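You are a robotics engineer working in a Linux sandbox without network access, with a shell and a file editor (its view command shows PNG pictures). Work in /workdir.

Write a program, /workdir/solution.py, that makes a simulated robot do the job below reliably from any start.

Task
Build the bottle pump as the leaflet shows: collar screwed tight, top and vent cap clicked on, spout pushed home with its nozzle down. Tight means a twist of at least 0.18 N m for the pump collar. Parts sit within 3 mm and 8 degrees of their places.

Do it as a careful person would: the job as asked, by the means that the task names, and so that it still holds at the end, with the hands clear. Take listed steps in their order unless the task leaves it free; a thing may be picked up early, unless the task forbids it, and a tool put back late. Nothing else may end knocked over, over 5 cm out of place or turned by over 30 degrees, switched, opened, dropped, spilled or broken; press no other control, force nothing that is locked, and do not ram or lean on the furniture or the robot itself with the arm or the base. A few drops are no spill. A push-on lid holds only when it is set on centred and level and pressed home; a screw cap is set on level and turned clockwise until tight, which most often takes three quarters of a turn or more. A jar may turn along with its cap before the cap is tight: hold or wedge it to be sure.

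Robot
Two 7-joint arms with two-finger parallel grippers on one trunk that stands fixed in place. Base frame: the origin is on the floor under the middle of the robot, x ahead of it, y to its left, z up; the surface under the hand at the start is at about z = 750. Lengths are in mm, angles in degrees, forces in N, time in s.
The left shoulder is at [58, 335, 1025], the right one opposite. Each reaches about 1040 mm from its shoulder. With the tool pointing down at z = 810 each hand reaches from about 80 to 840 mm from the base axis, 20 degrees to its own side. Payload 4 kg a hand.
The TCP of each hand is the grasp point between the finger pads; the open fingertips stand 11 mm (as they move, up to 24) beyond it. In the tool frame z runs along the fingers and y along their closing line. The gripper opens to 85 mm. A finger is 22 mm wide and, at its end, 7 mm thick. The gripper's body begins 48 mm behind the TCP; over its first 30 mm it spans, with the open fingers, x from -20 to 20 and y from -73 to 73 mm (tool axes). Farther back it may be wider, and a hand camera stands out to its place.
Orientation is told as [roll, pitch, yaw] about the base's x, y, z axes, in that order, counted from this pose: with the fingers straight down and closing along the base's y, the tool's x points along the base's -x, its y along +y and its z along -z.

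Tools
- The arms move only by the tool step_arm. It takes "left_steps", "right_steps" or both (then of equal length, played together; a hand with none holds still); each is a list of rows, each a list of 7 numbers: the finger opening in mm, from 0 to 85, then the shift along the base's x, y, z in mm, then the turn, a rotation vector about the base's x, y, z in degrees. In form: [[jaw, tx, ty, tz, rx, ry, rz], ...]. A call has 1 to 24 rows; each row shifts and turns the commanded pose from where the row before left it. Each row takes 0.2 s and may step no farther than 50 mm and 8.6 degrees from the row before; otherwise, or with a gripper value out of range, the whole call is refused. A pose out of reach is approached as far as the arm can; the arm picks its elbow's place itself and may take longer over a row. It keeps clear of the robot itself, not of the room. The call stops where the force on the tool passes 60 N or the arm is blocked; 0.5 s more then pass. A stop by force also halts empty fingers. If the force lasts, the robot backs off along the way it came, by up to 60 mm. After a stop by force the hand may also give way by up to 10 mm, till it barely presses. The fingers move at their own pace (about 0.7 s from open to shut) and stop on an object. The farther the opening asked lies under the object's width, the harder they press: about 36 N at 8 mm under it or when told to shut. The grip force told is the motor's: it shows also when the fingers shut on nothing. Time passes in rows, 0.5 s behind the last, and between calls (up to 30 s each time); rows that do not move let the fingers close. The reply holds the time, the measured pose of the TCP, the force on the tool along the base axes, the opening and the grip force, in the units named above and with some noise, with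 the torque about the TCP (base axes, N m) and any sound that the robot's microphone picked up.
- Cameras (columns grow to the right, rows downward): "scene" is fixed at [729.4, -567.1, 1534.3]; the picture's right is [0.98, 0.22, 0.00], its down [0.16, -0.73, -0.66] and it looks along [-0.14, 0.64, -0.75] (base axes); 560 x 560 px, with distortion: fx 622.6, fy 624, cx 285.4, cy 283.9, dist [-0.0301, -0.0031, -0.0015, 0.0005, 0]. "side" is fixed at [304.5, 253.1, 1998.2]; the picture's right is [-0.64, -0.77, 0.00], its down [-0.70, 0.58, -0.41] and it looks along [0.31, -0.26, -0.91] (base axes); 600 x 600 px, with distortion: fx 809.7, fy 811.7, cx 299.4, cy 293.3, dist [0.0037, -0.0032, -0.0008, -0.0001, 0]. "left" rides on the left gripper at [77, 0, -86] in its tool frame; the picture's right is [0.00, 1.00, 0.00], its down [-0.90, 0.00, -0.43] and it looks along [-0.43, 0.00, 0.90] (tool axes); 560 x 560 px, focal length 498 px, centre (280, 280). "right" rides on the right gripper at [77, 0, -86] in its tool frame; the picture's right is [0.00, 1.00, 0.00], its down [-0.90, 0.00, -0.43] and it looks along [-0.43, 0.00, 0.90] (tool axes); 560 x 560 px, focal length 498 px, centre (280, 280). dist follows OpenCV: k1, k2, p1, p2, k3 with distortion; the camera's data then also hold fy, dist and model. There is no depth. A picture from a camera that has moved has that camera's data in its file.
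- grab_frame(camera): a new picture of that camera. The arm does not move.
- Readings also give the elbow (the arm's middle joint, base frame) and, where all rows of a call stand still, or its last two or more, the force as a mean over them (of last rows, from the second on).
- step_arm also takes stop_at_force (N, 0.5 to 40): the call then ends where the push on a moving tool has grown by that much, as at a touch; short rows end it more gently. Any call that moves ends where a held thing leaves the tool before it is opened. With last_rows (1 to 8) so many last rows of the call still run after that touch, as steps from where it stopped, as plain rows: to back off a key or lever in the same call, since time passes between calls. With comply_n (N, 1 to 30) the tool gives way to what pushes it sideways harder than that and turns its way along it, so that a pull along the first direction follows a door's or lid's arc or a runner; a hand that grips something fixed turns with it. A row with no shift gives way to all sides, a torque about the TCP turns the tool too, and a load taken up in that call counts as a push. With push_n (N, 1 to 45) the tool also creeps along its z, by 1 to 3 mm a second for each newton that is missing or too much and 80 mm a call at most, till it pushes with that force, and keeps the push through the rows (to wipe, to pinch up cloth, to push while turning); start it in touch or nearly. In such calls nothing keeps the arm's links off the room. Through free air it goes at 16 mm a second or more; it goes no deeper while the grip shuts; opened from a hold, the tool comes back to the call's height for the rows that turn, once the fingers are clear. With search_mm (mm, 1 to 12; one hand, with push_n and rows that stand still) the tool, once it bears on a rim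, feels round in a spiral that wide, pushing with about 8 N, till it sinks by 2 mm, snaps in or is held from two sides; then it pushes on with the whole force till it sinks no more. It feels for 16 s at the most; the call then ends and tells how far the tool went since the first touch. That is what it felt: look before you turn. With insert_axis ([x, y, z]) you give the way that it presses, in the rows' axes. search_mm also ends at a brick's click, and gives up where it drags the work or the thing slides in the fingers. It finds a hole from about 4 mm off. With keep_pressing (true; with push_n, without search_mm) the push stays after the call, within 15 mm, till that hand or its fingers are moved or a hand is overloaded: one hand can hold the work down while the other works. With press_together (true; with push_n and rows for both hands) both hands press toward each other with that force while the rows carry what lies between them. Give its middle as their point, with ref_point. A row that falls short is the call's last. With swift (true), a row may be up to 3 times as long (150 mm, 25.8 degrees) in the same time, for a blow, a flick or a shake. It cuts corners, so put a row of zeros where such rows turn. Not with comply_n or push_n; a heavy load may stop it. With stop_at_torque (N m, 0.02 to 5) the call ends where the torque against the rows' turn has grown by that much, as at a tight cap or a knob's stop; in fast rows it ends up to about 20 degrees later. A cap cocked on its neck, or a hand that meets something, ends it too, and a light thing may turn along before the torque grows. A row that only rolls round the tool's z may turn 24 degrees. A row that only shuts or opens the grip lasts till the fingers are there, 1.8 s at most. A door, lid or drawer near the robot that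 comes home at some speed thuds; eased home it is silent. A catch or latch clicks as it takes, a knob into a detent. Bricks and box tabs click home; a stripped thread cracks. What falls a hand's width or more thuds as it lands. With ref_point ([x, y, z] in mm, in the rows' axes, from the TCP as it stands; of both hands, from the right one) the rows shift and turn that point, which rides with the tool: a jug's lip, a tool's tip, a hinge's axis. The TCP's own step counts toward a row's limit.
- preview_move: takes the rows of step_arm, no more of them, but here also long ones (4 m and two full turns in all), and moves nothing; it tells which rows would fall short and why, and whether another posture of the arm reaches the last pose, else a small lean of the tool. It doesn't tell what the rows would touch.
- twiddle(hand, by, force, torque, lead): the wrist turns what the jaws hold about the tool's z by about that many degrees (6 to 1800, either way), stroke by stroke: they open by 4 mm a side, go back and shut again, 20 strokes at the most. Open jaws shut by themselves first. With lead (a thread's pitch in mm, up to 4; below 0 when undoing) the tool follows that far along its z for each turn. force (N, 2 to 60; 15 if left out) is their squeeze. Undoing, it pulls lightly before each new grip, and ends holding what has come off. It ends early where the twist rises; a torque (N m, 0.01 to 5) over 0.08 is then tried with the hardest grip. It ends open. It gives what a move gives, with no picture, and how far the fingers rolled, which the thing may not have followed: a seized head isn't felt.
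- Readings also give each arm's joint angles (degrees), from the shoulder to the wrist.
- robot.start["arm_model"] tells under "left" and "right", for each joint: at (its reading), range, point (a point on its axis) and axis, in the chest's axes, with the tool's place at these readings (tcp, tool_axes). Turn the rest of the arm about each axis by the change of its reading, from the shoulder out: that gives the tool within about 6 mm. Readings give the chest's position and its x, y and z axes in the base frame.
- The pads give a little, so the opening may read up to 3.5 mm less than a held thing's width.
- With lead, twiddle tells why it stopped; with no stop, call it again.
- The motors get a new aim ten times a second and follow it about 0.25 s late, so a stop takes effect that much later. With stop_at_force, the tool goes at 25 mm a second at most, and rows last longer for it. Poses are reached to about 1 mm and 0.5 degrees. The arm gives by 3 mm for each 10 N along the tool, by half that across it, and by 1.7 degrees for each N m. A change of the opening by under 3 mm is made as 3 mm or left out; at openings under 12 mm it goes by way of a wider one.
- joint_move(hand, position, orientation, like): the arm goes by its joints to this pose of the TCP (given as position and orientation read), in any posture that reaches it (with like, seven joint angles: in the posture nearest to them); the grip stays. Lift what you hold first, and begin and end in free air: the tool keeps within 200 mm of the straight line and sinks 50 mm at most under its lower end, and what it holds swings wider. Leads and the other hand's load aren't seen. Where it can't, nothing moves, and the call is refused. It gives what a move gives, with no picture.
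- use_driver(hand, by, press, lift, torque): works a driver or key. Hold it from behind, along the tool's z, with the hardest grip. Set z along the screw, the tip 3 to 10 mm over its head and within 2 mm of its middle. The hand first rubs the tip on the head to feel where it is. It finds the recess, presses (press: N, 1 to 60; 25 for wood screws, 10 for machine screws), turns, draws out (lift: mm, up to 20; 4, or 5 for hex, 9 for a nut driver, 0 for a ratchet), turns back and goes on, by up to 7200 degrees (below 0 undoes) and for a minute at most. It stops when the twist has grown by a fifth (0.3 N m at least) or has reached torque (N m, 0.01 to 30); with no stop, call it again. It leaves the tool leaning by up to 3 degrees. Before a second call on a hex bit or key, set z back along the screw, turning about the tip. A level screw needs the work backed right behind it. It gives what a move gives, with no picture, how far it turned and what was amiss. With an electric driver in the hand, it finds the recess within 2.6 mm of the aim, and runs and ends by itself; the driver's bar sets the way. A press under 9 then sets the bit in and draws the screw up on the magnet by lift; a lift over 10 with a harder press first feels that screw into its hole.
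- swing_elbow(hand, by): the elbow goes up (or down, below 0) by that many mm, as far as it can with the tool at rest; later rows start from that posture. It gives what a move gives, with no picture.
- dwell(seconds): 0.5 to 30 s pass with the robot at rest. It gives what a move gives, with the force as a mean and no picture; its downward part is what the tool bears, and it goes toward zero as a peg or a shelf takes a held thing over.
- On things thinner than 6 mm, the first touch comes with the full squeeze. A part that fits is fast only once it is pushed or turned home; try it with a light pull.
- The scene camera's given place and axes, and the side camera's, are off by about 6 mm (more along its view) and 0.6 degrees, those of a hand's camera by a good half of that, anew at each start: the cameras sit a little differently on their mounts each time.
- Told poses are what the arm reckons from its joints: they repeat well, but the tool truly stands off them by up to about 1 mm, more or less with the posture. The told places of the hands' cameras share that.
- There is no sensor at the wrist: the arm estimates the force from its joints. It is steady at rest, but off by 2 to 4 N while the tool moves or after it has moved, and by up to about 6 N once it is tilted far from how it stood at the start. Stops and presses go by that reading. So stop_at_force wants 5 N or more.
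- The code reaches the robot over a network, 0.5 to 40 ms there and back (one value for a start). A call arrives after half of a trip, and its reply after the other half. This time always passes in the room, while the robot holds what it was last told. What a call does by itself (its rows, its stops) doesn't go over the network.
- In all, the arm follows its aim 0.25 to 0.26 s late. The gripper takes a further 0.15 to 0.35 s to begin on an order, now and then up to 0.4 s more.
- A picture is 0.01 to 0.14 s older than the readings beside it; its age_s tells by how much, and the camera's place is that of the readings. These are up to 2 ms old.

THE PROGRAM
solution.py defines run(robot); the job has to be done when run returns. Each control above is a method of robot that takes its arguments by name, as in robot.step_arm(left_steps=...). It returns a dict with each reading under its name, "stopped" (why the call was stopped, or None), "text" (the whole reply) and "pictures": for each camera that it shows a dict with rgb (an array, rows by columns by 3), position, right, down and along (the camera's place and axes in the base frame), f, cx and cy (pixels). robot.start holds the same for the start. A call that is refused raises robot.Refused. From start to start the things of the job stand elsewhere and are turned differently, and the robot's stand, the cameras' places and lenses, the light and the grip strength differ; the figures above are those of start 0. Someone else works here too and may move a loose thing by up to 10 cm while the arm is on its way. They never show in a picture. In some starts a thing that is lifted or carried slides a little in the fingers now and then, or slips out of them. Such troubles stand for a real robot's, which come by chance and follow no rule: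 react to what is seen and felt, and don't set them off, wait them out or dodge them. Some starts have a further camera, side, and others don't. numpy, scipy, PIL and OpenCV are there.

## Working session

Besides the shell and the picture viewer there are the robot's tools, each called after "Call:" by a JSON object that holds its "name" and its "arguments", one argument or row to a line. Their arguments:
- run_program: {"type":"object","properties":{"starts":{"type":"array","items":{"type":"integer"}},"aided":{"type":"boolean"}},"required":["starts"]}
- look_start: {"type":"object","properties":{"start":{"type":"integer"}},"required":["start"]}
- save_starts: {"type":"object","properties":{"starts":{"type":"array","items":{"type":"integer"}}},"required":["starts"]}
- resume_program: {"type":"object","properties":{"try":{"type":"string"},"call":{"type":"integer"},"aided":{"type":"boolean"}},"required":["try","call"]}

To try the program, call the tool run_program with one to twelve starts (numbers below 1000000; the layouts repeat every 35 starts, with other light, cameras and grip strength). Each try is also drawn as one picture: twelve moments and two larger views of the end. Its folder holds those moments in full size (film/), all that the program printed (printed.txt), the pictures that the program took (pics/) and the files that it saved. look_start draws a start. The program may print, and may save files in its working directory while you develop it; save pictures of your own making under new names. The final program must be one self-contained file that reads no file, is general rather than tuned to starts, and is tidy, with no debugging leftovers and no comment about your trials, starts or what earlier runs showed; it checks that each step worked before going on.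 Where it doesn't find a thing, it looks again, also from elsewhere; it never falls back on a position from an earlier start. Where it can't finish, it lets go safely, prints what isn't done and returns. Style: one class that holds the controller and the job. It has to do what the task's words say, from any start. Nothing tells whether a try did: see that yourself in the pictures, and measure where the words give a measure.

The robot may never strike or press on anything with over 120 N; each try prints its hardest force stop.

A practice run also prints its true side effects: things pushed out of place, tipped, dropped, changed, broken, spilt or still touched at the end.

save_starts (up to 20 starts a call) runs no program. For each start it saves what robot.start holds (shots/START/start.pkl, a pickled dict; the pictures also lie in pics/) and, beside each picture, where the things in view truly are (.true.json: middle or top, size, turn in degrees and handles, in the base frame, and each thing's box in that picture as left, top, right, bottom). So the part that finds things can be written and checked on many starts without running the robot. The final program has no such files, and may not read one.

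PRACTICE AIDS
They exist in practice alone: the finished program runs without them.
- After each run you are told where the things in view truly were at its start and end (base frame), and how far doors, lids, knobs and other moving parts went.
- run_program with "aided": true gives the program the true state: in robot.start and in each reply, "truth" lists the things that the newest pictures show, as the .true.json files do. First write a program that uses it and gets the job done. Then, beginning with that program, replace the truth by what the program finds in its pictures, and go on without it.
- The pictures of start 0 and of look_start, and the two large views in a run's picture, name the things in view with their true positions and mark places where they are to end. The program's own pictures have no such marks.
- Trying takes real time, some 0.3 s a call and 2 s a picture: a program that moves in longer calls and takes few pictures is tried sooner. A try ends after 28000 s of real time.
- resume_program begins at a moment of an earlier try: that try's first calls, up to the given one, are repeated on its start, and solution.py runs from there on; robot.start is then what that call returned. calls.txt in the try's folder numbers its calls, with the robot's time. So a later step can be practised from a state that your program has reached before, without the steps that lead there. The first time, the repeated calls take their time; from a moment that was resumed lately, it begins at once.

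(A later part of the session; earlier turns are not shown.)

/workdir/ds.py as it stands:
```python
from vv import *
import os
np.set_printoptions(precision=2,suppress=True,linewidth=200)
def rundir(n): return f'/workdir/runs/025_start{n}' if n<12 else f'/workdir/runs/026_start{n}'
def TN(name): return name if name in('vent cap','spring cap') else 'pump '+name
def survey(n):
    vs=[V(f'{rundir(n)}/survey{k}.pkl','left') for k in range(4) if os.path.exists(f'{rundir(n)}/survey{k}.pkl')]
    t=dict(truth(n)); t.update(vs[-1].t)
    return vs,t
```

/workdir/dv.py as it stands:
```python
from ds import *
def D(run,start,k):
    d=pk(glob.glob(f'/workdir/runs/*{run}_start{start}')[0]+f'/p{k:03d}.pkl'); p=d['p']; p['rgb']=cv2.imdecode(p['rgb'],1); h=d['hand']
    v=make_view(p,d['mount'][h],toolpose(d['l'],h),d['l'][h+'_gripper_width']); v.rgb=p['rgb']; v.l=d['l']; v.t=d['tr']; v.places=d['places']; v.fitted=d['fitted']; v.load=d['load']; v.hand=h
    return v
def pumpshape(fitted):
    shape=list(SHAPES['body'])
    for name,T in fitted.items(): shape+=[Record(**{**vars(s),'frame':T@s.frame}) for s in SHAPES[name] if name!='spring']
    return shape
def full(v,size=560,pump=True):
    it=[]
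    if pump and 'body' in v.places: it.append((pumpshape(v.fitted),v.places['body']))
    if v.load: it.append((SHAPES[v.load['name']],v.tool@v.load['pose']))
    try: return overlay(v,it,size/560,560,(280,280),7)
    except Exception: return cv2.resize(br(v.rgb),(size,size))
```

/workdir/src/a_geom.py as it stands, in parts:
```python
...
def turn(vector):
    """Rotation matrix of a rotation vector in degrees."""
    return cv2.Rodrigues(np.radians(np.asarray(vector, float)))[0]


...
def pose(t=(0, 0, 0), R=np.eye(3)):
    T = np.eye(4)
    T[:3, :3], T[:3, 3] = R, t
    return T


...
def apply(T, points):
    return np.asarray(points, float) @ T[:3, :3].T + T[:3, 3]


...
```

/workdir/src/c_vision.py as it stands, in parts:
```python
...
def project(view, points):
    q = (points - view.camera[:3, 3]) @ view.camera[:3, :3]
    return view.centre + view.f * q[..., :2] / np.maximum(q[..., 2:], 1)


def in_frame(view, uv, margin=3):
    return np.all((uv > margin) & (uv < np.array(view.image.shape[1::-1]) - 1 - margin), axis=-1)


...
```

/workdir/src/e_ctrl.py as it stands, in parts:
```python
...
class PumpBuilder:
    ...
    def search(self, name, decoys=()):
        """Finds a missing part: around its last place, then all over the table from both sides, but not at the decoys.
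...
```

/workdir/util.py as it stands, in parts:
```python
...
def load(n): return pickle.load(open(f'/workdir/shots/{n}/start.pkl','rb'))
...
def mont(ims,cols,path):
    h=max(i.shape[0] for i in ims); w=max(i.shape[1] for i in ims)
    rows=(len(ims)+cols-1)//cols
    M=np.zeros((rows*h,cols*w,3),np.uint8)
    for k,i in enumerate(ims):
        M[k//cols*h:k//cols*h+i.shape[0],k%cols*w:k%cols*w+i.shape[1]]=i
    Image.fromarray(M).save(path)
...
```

Call:
{"name": "run_program", "arguments": {
  "starts": [35,36,37,38,39,40,41,42,43,44,54,59],
  "aided": true
}}

```text
start 35: the program ran to its end; ended at 823 s after 573 calls; force stops 0; side effects: none; picture: runs/044_start35/film.png
truly, at the start (base frame, mm): pump body middle [630.0, -94.0, 801.0], turned 100.0 degrees; pump valve middle [666.0, 177.0, 771.0], turned 101.0 degrees; pump spring middle [715.0, 18.0, 775.0], turned -2.0 degrees; spring cap middle [827.0, 109.0, 758.0], turned 88.0 degrees; pump bellows middle [670.0, 110.0, 784.0], turned 15.0 degrees; pump spout middle [694.0, -22.0, 764.0], turned -10.0 degrees; vent cap middle [661.0, 4.0, 764.0], turned 154.0 degrees; pump collar middle [748.0, -195.0, 764.0], turned -90.0 degrees; pump top middle [628.0, -190.0, 767.0], turned -90.0 degrees
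truly, at the end (base frame, mm): pump body middle [430.0, -5.0, 796.0], turned 82.0 degrees; pump valve middle [429.0, -4.0, 844.0], turned 83.0 degrees; pump spring middle [430.0, -5.0, 848.0], turned -44.0 degrees; spring cap middle [429.0, -4.0, 870.0], turned 60.0 degrees; pump bellows middle [430.0, -4.0, 863.0], turned -11.0 degrees; pump spout middle [441.0, 76.0, 794.0], turned 82.0 degrees; vent cap middle [424.0, -47.0, 817.0], turned 176.0 degrees; pump collar middle [430.0, -4.0, 840.0], turned -79.0 degrees; pump top middle [430.0, -4.0, 896.0], turned -59.0 degrees
The pump is built.
calls 573 pics 62 real 1056 cpu 128

start 36: the program ran to its end; ended at 736 s after 548 calls; force stops 0; side effects: none; picture: runs/044_start36/film.png
truly, at the start (base frame, mm): pump body middle [512.0, 103.0, 801.0], turned 173.0 degrees; pump valve middle [531.0, 298.0, 771.0], turned 5.0 degrees; pump spring middle [675.0, 125.0, 775.0], turned 82.0 degrees; spring cap middle [573.0, 222.0, 763.0], turned -107.0 degrees; pump bellows middle [680.0, 61.0, 784.0], turned -152.0 degrees; pump spout middle [658.0, 220.0, 781.0], turned -90.0 degrees; vent cap middle [584.0, 293.0, 764.0], turned -133.0 degrees; pump collar middle [636.0, -99.0, 764.0], turned 97.0 degrees; pump top middle [560.0, -53.0, 767.0], turned 99.0 degrees; pump kit tray middle [588.0, 60.0, 773.0], turned -90.0 degrees
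truly, at the end (base frame, mm): pump body middle [372.0, -2.0, 796.0], turned 83.0 degrees; pump valve middle [371.0, -1.0, 844.0], turned -40.0 degrees; pump spring middle [372.0, -1.0, 848.0], turned 59.0 degrees; spring cap middle [372.0, -2.0, 870.0], turned -144.0 degrees; pump bellows middle [372.0, -1.0, 863.0], turned -169.0 degrees; pump spout middle [382.0, 78.0, 794.0], turned 83.0 degrees; vent cap middle [366.0, -44.0, 817.0], turned 7.0 degrees; pump collar middle [372.0, -1.0, 840.0], turned 65.0 degrees; pump top middle [372.0, -1.0, 896.0], turned 102.0 degrees
The pump is built.
calls 548 pics 57 real 1015 cpu 106

start 37: the program ran to its end; ended at 816 s after 594 calls; force stops 0; side effects: none; picture: runs/044_start37/film.png
truly, at the start (base frame, mm): pump body middle [581.0, -53.0, 801.0], turned 49.0 degrees; pump valve middle [594.0, 113.0, 771.0], turned -25.0 degrees; pump spring middle [726.0, 16.0, 775.0], turned -93.0 degrees; spring cap middle [690.0, 230.0, 763.0], turned 156.0 degrees; pump bellows middle [669.0, 155.0, 784.0], turned -62.0 degrees; pump spout middle [791.0, 235.0, 760.0], turned -117.0 degrees; vent cap middle [506.0, 49.0, 759.0], turned -20.0 degrees; pump collar middle [697.0, -213.0, 764.0], turned -163.0 degrees; pump top middle [565.0, -173.0, 767.0], turned -47.0 degrees; pump kit tray middle [662.0, 10.0, 773.0], turned -92.0 degrees
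truly, at the end (base frame, mm): pump body middle [432.0, -8.0, 796.0], turned 83.0 degrees; pump valve middle [431.0, -7.0, 844.0], turned -40.0 degrees; pump spring middle [431.0, -7.0, 848.0], turned -111.0 degrees; spring cap middle [431.0, -7.0, 870.0], turned 60.0 degrees; pump bellows middle [431.0, -7.0, 863.0], turned -86.0 degrees; pump spout middle [441.0, 73.0, 794.0], turned 83.0 degrees; vent cap middle [426.0, -50.0, 817.0], turned 96.0 degrees; pump collar middle [432.0, -7.0, 840.0], turned -141.0 degrees; pump top middle [431.0, -7.0, 896.0], turned -23.0 degrees
The pump is built.
calls 594 pics 65 real 1103 cpu 121

start 38: the program ran to its end; ended at 783 s after 562 calls; force stops 0; side effects: none; picture: runs/044_start38/film.png
truly, at the start (base frame, mm): pump body middle [551.0, 54.0, 801.0], turned -166.0 degrees; pump valve middle [454.0, 202.0, 766.0], turned -110.0 degrees; pump spring middle [644.0, 43.0, 775.0], turned 157.0 degrees; spring cap middle [731.0, 90.0, 758.0], turned -44.0 degrees; pump bellows middle [658.0, -40.0, 784.0], turned -90.0 degrees; pump spout middle [689.0, 169.0, 768.0], turned 172.0 degrees; vent cap middle [459.0, -25.0, 759.0], turned -69.0 degrees; pump collar middle [634.0, -124.0, 764.0], turned 87.0 degrees; pump top middle [507.0, -105.0, 767.0], turned -87.0 degrees; pump kit tray middle [588.0, 60.0, 773.0], turned -90.0 degrees
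truly, at the end (base frame, mm): pump body middle [373.0, 0.0, 796.0], turned 85.0 degrees; pump valve middle [374.0, 2.0, 844.0], turned -147.0 degrees; pump spring middle [374.0, 1.0, 848.0], turned 137.0 degrees; spring cap middle [374.0, 0.0, 870.0], turned -88.0 degrees; pump bellows middle [374.0, 2.0, 863.0], turned -73.0 degrees; pump spout middle [380.0, 81.0, 794.0], turned 85.0 degrees; vent cap middle [370.0, -43.0, 817.0], turned 17.0 degrees; pump collar middle [373.0, 1.0, 840.0], turned 110.0 degrees; pump top middle [374.0, 2.0, 896.0], turned -102.0 degrees
The pump is built.
calls 562 pics 59 real 1130 cpu 143

start 39: the program ran to its end; ended at 958 s after 667 calls; force stops 0; side effects: none; picture: runs/044_start39/film.png
truly, at the start (base frame, mm): pump body middle [632.0, 35.0, 801.0], turned -5.0 degrees; pump valve middle [643.0, 333.0, 766.0], turned 9.0 degrees; pump spring middle [689.0, 177.0, 775.0], turned -112.0 degrees; spring cap middle [764.0, 103.0, 763.0], turned -115.0 degrees; pump bellows middle [775.0, -19.0, 784.0], turned 49.0 degrees; pump spout middle [789.0, 275.0, 770.0], turned -98.0 degrees; vent cap middle [645.0, 268.0, 764.0], turned 21.0 degrees; pump collar middle [751.0, -112.0, 764.0], turned 34.0 degrees; pump top middle [636.0, -101.0, 767.0], turned -55.0 degrees; pump kit tray middle [696.0, 29.0, 773.0], turned -81.0 degrees
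truly, at the end (base frame, mm): pump body middle [428.0, -1.0, 796.0], turned 83.0 degrees; pump valve middle [428.0, 1.0, 844.0], turned -37.0 degrees; pump spring middle [429.0, 0.0, 848.0], turned -152.0 degrees; spring cap middle [428.0, 0.0, 870.0], turned -126.0 degrees; pump bellows middle [428.0, 1.0, 863.0], turned -15.0 degrees; pump spout middle [438.0, 80.0, 794.0], turned 83.0 degrees; vent cap middle [423.0, -43.0, 817.0], turned 46.0 degrees; pump collar middle [428.0, 0.0, 840.0], turned 37.0 degrees; pump top middle [428.0, 1.0, 896.0], turned -24.0 degrees
[274 p37 348s] TROUBLE the bellows has left the fingers
[573 p63 840s] TROUBLE the spout has left the fingers
The pump is built.
calls 667 pics 74 real 1168 cpu 189

start 40: the program ran to its end; ended at 717 s after 521 calls; force stops 0; side effects: none; picture: runs/044_start40/film.png
truly, at the start (base frame, mm): pump body middle [642.0, 77.0, 801.0], turned -24.0 degrees; pump valve middle [630.0, 243.0, 771.0], turned 80.0 degrees; pump spring middle [847.0, 188.0, 770.0], turned 74.0 degrees; spring cap middle [681.0, 229.0, 763.0], turned -61.0 degrees; pump bellows middle [757.0, 109.0, 784.0], turned 170.0 degrees; pump spout middle [758.0, 270.0, 781.0], turned -90.0 degrees; vent cap middle [581.0, 182.0, 764.0], turned -137.0 degrees; pump collar middle [719.0, -66.0, 764.0], turned 155.0 degrees; pump top middle [609.0, -119.0, 767.0], turned -32.0 degrees; pump kit tray middle [688.0, 110.0, 773.0], turned -90.0 degrees
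truly, at the end (base frame, mm): pump body middle [431.0, -1.0, 796.0], turned 84.0 degrees; pump valve middle [431.0, 0.0, 844.0], turned 47.0 degrees; pump spring middle [430.0, 1.0, 848.0], turned 36.0 degrees; spring cap middle [429.0, 1.0, 870.0], turned -83.0 degrees; pump bellows middle [431.0, 1.0, 863.0], turned 146.0 degrees; pump spout middle [439.0, 80.0, 794.0], turned 84.0 degrees; vent cap middle [427.0, -43.0, 817.0], turned -68.0 degrees; pump collar middle [431.0, 1.0, 840.0], turned -179.0 degrees; pump top middle [431.0, 1.0, 896.0], turned -29.0 degrees
The pump is built.
calls 521 pics 56 real 1009 cpu 110

start 41: the program ran to its end; ended at 812 s after 588 calls; force stops 0; side effects: none; picture: runs/044_start41/film.png
truly, at the start (base frame, mm): pump body middle [544.0, -17.0, 801.0], turned -166.0 degrees; pump valve middle [662.0, 275.0, 771.0], turned 56.0 degrees; pump spring middle [676.0, 213.0, 775.0], turned -157.0 degrees; spring cap middle [607.0, 210.0, 763.0], turned -72.0 degrees; pump bellows middle [598.0, -103.0, 784.0], turned -88.0 degrees; pump spout middle [659.0, 89.0, 769.0], turned -50.0 degrees; vent cap middle [521.0, 55.0, 764.0], turned 69.0 degrees; pump collar middle [658.0, -182.0, 764.0], turned 21.0 degrees; pump top middle [552.0, -181.0, 767.0], turned -46.0 degrees; pump kit tray middle [579.0, 29.0, 773.0], turned -90.0 degrees
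truly, at the end (base frame, mm): pump body middle [368.0, -2.0, 796.0], turned 84.0 degrees; pump valve middle [368.0, -1.0, 844.0], turned 6.0 degrees; pump spring middle [369.0, -2.0, 848.0], turned 172.0 degrees; spring cap middle [368.0, -2.0, 870.0], turned -90.0 degrees; pump bellows middle [368.0, 0.0, 863.0], turned -62.0 degrees; pump spout middle [377.0, 79.0, 794.0], turned 84.0 degrees; vent cap middle [363.0, -44.0, 817.0], turned -175.0 degrees; pump collar middle [368.0, 0.0, 840.0], turned 53.0 degrees; pump top middle [368.0, 0.0, 896.0], turned -5.0 degrees
[266 p36 325s] TROUBLE the bellows has left the fingers
The pump is built.
calls 588 pics 62 real 1063 cpu 128

start 42: the program ran to its end; ended at 758 s after 561 calls; force stops 0; side effects: none; picture: runs/044_start42/film.png
truly, at the start (base frame, mm): pump body middle [551.0, 71.0, 801.0], turned -95.0 degrees; pump valve middle [567.0, 145.0, 771.0], turned 47.0 degrees; pump spring middle [595.0, 224.0, 775.0], turned -136.0 degrees; spring cap middle [685.0, 62.0, 764.0], turned -132.0 degrees; pump bellows middle [656.0, 1.0, 784.0], turned 80.0 degrees; pump spout middle [636.0, 189.0, 764.0], turned -27.0 degrees; vent cap middle [506.0, 363.0, 759.0], turned 43.0 degrees; pump collar middle [606.0, -78.0, 764.0], turned -38.0 degrees; pump top middle [513.0, -28.0, 767.0], turned 109.0 degrees; pump kit tray middle [581.0, 67.0, 773.0], turned -95.0 degrees
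truly, at the end (base frame, mm): pump body middle [374.0, -1.0, 796.0], turned 84.0 degrees; pump valve middle [375.0, 0.0, 844.0], turned 16.0 degrees; pump spring middle [374.0, 0.0, 848.0], turned -153.0 degrees; spring cap middle [375.0, 0.0, 870.0], turned -95.0 degrees; pump bellows middle [374.0, 0.0, 863.0], turned 62.0 degrees; pump spout middle [383.0, 80.0, 794.0], turned 84.0 degrees; pump collar middle [374.0, 0.0, 840.0], turned -70.0 degrees; pump top middle [374.0, 0.0, 896.0], turned 104.0 degrees
[201 p28 251s] TROUBLE the spring has left the fingers
The pump is built.
calls 561 pics 61 real 1094 cpu 136

start 43: the program ran to its end; ended at 825 s after 605 calls; force stops 0; side effects: none; picture: runs/044_start43/film.png
truly, at the start (base frame, mm): pump body middle [623.0, 117.0, 801.0], turned -71.0 degrees; pump valve middle [659.0, 298.0, 771.0], turned 169.0 degrees; pump spring middle [709.0, 383.0, 775.0], turned -150.0 degrees; spring cap middle [792.0, 194.0, 764.0], turned 137.0 degrees; pump bellows middle [726.0, 178.0, 784.0], turned 110.0 degrees; pump spout middle [809.0, 287.0, 761.0], turned -64.0 degrees; vent cap middle [660.0, 248.0, 764.0], turned 177.0 degrees; pump collar middle [770.0, -47.0, 764.0], turned 127.0 degrees; pump top middle [650.0, -40.0, 767.0], turned -94.0 degrees; pump kit tray middle [688.0, 160.0, 773.0], turned -90.0 degrees
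truly, at the end (base frame, mm): pump body middle [437.0, 0.0, 796.0], turned 78.0 degrees; pump valve middle [438.0, 2.0, 844.0], turned 123.0 degrees; pump spring middle [438.0, 2.0, 848.0], turned 156.0 degrees; spring cap middle [438.0, 2.0, 870.0], turned 139.0 degrees; pump bellows middle [437.0, 1.0, 863.0], turned 80.0 degrees; pump spout middle [454.0, 80.0, 794.0], turned 78.0 degrees; vent cap middle [429.0, -41.0, 817.0], turned -93.0 degrees; pump collar middle [438.0, 2.0, 840.0], turned 113.0 degrees; pump top middle [437.0, 1.0, 896.0], turned -77.0 degrees
[239 p34 310s] TROUBLE the spring cap has left the fingers
[468 p53 650s] TROUBLE the top has left the fingers
The pump is built.
calls 605 pics 68 real 1053 cpu 132

start 44: the program ran to its end; ended at 778 s after 579 calls; force stops 0; side effects: none; picture: runs/044_start44/film.png
truly, at the start (base frame, mm): pump body middle [617.0, 4.0, 801.0], turned -19.0 degrees; pump valve middle [635.0, 196.0, 771.0], turned -62.0 degrees; pump spring middle [679.0, -95.0, 775.0], turned 17.0 degrees; spring cap middle [836.0, 158.0, 758.0], turned -40.0 degrees; pump bellows middle [736.0, 36.0, 784.0], turned 56.0 degrees; pump spout middle [754.0, 162.0, 781.0], turned -89.0 degrees; vent cap middle [615.0, 93.0, 764.0], turned -126.0 degrees; pump collar middle [710.0, -196.0, 764.0], turned 28.0 degrees; pump top middle [603.0, -138.0, 767.0], turned 52.0 degrees; pump kit tray middle [685.0, 2.0, 773.0], turned -89.0 degrees
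truly, at the end (base frame, mm): pump body middle [427.0, -1.0, 796.0], turned 84.0 degrees; pump valve middle [427.0, 1.0, 844.0], turned -91.0 degrees; pump spring middle [426.0, 1.0, 848.0], turned -10.0 degrees; spring cap middle [425.0, 1.0, 870.0], turned -76.0 degrees; pump bellows middle [427.0, 0.0, 863.0], turned 39.0 degrees; pump spout middle [436.0, 80.0, 794.0], turned 84.0 degrees; vent cap middle [422.0, -43.0, 817.0], turned -11.0 degrees; pump collar middle [427.0, 0.0, 840.0], turned 37.0 degrees; pump top middle [427.0, 0.0, 896.0], turned 75.0 degrees
The pump is built.
calls 579 pics 62 real 986 cpu 98

start 54: the program ran to its end; ended at 733 s after 540 calls; force stops 0; side effects: none; picture: runs/044_start54/film.png
truly, at the start (base frame, mm): pump body middle [555.0, 127.0, 801.0], turned 13.0 degrees; pump valve middle [521.0, 432.0, 766.0], turned -143.0 degrees; pump spring middle [682.0, -33.0, 775.0], turned -90.0 degrees; spring cap middle [639.0, 205.0, 763.0], turned 131.0 degrees; pump bellows middle [577.0, 37.0, 784.0], turned -8.0 degrees; pump spout middle [715.0, 359.0, 761.0], turned -65.0 degrees; vent cap middle [623.0, 391.0, 764.0], turned -118.0 degrees; pump collar middle [681.0, 138.0, 764.0], turned 178.0 degrees; pump top middle [531.0, -44.0, 767.0], turned -92.0 degrees; pump kit tray middle [597.0, 154.0, 773.0], turned -92.0 degrees; pump leaflet middle [868.0, 160.0, 883.0], turned -90.0 degrees
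truly, at the end (base frame, mm): pump body middle [371.0, -3.0, 796.0], turned 83.0 degrees; pump valve middle [370.0, -1.0, 844.0], turned 149.0 degrees; pump spring middle [371.0, -1.0, 848.0], turned -80.0 degrees; spring cap middle [370.0, -1.0, 870.0], turned 114.0 degrees; pump bellows middle [370.0, -1.0, 863.0], turned -28.0 degrees; pump spout middle [381.0, 78.0, 794.0], turned 83.0 degrees; vent cap middle [365.0, -45.0, 817.0], turned -107.0 degrees; pump collar middle [371.0, -1.0, 840.0], turned 128.0 degrees; pump top middle [370.0, -1.0, 896.0], turned -90.0 degrees; pump kit tray middle [597.0, 154.0, 773.0], turned -92.0 degrees
The pump is built.
calls 540 pics 57 real 1026 cpu 108

start 59: the program ran to its end; ended at 744 s after 540 calls; force stops 0; side effects: none; picture: runs/044_start59/film.png
truly, at the start (base frame, mm): pump body middle [591.0, -28.0, 801.0], turned 86.0 degrees; pump valve middle [576.0, 196.0, 771.0], turned -69.0 degrees; pump spring middle [647.0, 64.0, 775.0], turned -34.0 degrees; spring cap middle [785.0, 57.0, 758.0], turned -36.0 degrees; pump bellows middle [708.0, -40.0, 784.0], turned -90.0 degrees; pump spout middle [709.0, 170.0, 767.0], turned 14.0 degrees; vent cap middle [576.0, 94.0, 764.0], turned -141.0 degrees; pump collar middle [675.0, -131.0, 764.0], turned -89.0 degrees; pump top middle [550.0, -145.0, 767.0], turned 172.0 degrees; pump kit tray middle [638.0, 60.0, 773.0], turned -90.0 degrees
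truly, at the end (base frame, mm): pump body middle [432.0, 2.0, 796.0], turned 85.0 degrees; pump valve middle [433.0, 4.0, 844.0], turned -94.0 degrees; pump spring middle [433.0, 5.0, 848.0], turned -45.0 degrees; spring cap middle [433.0, 5.0, 870.0], turned -52.0 degrees; pump bellows middle [433.0, 4.0, 863.0], turned -97.0 degrees; pump spout middle [439.0, 83.0, 794.0], turned 85.0 degrees; vent cap middle [429.0, -40.0, 817.0], turned -12.0 degrees; pump collar middle [432.0, 4.0, 840.0], turned -74.0 degrees; pump top middle [433.0, 4.0, 896.0], turned 154.0 degrees
The pump is built.
calls 540 pics 57 real 1015 cpu 109
```

```bash
cd /workdir; cat > st.py <<'E'
import re,glob,sys,numpy as np
from collections import defaultdict
runs=sys.argv[1:]
M=defaultdict(list); downs=defaultdict(list)
for d in sorted(sum((glob.glob(f'runs/{r}_start*') for r in runs),[])):
    L=[l.split('] ',1)[1].strip() for l in open(d+'/log.txt')]
    st=[l for l in L if l.startswith('stroke')]
    sp=[re.search(r'\[ *(-[\d.]+)',l).group(1) for l in L if l.startswith('spout spout')]
    b=[float(l.split()[2]) for l in L if l.startswith('bear')]
    pl=sum(l.startswith('plug') for l in L)
    dn=defaultdict(int)
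    for l in L:
        m=re.match(r'(survey|inspect|load|pump|mount|seat|search) ([a-z ]+) ([\d.]+)(?: ([\d.]+))?',l)
        if m: M[m.group(1),m.group(2)].append((float(m.group(4) if m.group(1)=='seat' else m.group(3)),d[-2:]))
        m=re.match(r'down ([a-z ]+) gap',l)
        if m: dn[m.group(1)]+=1
    print(d[5:],'strokes',len(st),st[-1][7:60] if st else '','| spout',sp[-2:],'push %.0f'%max(b+[0]),'plug',pl,{k:v for k,v in dn.items() if v>1},'snaps',sum('heard snap' in l for l in L),[l for l in L if 'heard' in l and 'snap' not in l])
for k in sorted(M):
    v=sorted(M[k]); print(k,len(v),'min',v[:2],'med',v[len(v)//2][0])
E
./py st.py 044
```

```text
044_start35 strokes 10 21 True [0.52 0.8 ] h 81.0 ([831.0, 849.0], -81.0) | spout ['-16.7', '-25.5'] push 14 plug 1 {'bellows': 2} snaps 2 []
044_start36 strokes 10 19 True [0.7  0.47] h 81.0 ([831.0, 849.0], 62.0) | spout ['-17.2', '-25.4'] push 14 plug 1 {'valve': 2, 'bellows': 2} snaps 2 []
044_start37 strokes 10 15 True [0.76 0.56] h 81.0 ([831.0, 849.0], -142.0) | spout ['-17.9', '-25.5'] push 14 plug 3 {'valve': 2, 'bellows': 2} snaps 2 []
044_start38 strokes 10 15 True [0.8  0.97] h 81.0 ([831.0, 849.0], 108.0) | spout ['-15.9', '-25.8'] push 14 plug 1 {} snaps 2 []
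044_start39 strokes 10 18 True [0.9  0.36] h 81.0 ([831.0, 849.0], 36.0) | spout ['-18.7', '-25.2'] push 14 plug 1 {'valve': 2, 'bellows': 2} snaps 2 []
044_start40 strokes 10 14 True [0.51 0.5 ] h 81.0 ([831.0, 849.0], 178.0) | spout ['-17.', '-25.2'] push 14 plug 1 {} snaps 2 []
044_start41 strokes 10 18 True [0.52 0.43] h 81.0 ([831.0, 849.0], 53.0) | spout ['-17.1', '-25.3'] push 14 plug 1 {} snaps 2 []
044_start42 strokes 10 16 True [0.65 0.9 ] h 81.0 ([831.0, 849.0], -73.0) | spout ['-16.2', '-25.6'] push 14 plug 1 {} snaps 2 []
044_start43 strokes 10 15 True [0.82 0.82] h 81.0 ([831.0, 849.0], 111.0) | spout ['-18.3', '-25.5'] push 14 plug 1 {'top': 2} snaps 2 []
044_start44 strokes 10 17 True [0.68 0.75] h 81.0 ([831.0, 849.0], 35.0) | spout ['-16.1', '-25.5'] push 15 plug 1 {'valve': 2} snaps 2 []
044_start54 strokes 10 21 True [0.67 0.71] h 81.0 ([831.0, 849.0], 124.0) | spout ['-18.7', '-25.8'] push 14 plug 1 {'bellows': 2} snaps 2 []
044_start59 strokes 10 19 True [0.55 0.44] h 81.0 ([831.0, 849.0], -76.0) | spout ['-16.5', '-25.8'] push 14 plug 1 {} snaps 2 []
('inspect', 'bellows') 32 min [(0.12, '39'), (0.17, '39')] med 0.29
('inspect', 'body') 50 min [(0.16, '43'), (0.23, '40')] med 0.3
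('inspect', 'collar') 26 min [(0.25, '37'), (0.26, '44')] med 0.33
('inspect', 'spout') 28 min [(0.27, '40'), (0.32, '36')] med 0.47
('inspect', 'spring') 29 min [(0.0, '44'), (0.02, '35')] med 0.27
('inspect', 'spring cap') 26 min [(0.38, '40'), (0.42, '39')] med 0.51
('inspect', 'top') 26 min [(0.35, '35'), (0.43, '40')] med 0.57
('inspect', 'valve') 24 min [(0.23, '38'), (0.24, '39')] med 0.48
('inspect', 'vent cap') 24 min [(0.57, '38'), (0.57, '40')] med 0.69
('load', 'bellows') 19 min [(0.47, '37'), (0.48, '39')] med 0.59
('load', 'collar') 12 min [(0.49, '44'), (0.51, '54')] med 0.55
('load', 'spout') 34 min [(0.59, '41'), (0.62, '39')] med 0.66
('load', 'spring') 12 min [(0.63, '40'), (0.67, '35')] med 0.72
('load', 'spring cap') 12 min [(0.73, '39'), (0.74, '38')] med 0.83
('load', 'top') 13 min [(0.68, '43'), (0.7, '44')] med 0.77
('load', 'valve') 16 min [(0.72, '35'), (0.75, '40')] med 0.79
('load', 'vent cap') 24 min [(0.64, '38'), (0.65, '38')] med 0.84
('mount', 'body') 24 min [(0.7, '40'), (0.71, '35')] med 0.76
('pump', 'body') 287 min [(0.49, '43'), (0.51, '43')] med 0.74
('search', 'bellows') 2 min [(0.27, '39'), (0.35, '41')] med 0.35
('search', 'spout') 1 min [(0.51, '39')] med 0.51
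('search', 'spring') 3 min [(0.19, '35'), (0.32, '42')] med 0.32
('search', 'spring cap') 1 min [(0.43, '43')] med 0.43
('search', 'top') 1 min [(0.59, '43')] med 0.59
('seat', 'bellows') 12 min [(0.3, '40'), (0.32, '35')] med 0.37
('seat', 'collar') 24 min [(0.3, '43'), (0.34, '54')] med 0.47
('seat', 'spring') 12 min [(0.28, '35'), (0.28, '40')] med 0.37
('seat', 'spring cap') 12 min [(0.45, '35'), (0.49, '39')] med 0.53
('seat', 'top') 12 min [(0.45, '44'), (0.49, '37')] med 0.56
('seat', 'valve') 12 min [(0.36, '40'), (0.39, '35')] med 0.53
('seat', 'vent cap') 12 min [(0.44, '40'), (0.48, '38')] med 0.53
('survey', 'bellows') 12 min [(0.25, '40'), (0.27, '38')] med 0.32
('survey', 'body') 12 min [(0.17, '40'), (0.21, '43')] med 0.27
('survey', 'collar') 12 min [(0.36, '40'), (0.36, '43')] med 0.43
('survey', 'spout') 12 min [(0.19, '40'), (0.26, '43')] med 0.36
('survey', 'spring') 12 min [(0.12, '40'), (0.16, '35')] med 0.25
('survey', 'spring cap') 12 min [(0.3, '59'), (0.31, '35')] med 0.42
('survey', 'top') 12 min [(0.45, '37'), (0.45, '43')] med 0.57
('survey', 'valve') 12 min [(0.2, '40'), (0.25, '54')] med 0.36
('survey', 'vent cap') 12 min [(0.3, '38'), (0.3, '40')] med 0.43
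```

```bash
cd /workdir; cat > t.py <<'E'
from dv import *
ims=[]
for st in (35,38,43,54):
    best=None
    pl=D('044',st,8).places
    if 'leaflet' not in pl: continue
    T=pl['leaflet']@pose(R=turn(X*-36))
    P=[pk(f) for f in []]
    s=load(st%35); p=s['pictures']['scene']
    xs,zs=np.meshgrid(np.arange(210,-210,-.6) if False else np.arange(-210,210,.6),np.arange(328,0,-.6))
    W=apply(T,np.stack([xs,0*xs,zs],-1))
    out=np.zeros(xs.shape+(3,),np.uint8); cnt=0
    for k in range(1,30):
        v=D('044',st,k); uv=project(v,W); ok=in_frame(v,uv)&(((W-v.camera[:3,3])@v.camera[:3,2])>50)
        if ok.sum()>cnt: cnt=ok.sum(); out=cv2.remap(br(v.rgb),uv.astype(np.float32),None,cv2.INTER_CUBIC)*ok[...,None].astype(np.uint8)
    ims.append(out)
mont(ims,2,'v/a.png')
E
./py t.py; ls v | head -50
```

```text
a.png
a.txt
b.png
b.txt
d_old.py
edge.png
o1
o1.txt
o2
o2.txt
places0.pkl
places1.pkl
places10.pkl
places11.pkl
places12.pkl
places13.pkl
places14.pkl
places15.pkl
places16.pkl
places17.pkl
places18.pkl
places19.pkl
places2.pkl
places20.pkl
places21.pkl
places22.pkl
places23.pkl
places3.pkl
places4.pkl
places5.pkl
places6.pkl
places7.pkl
places8.pkl
places9.pkl
```

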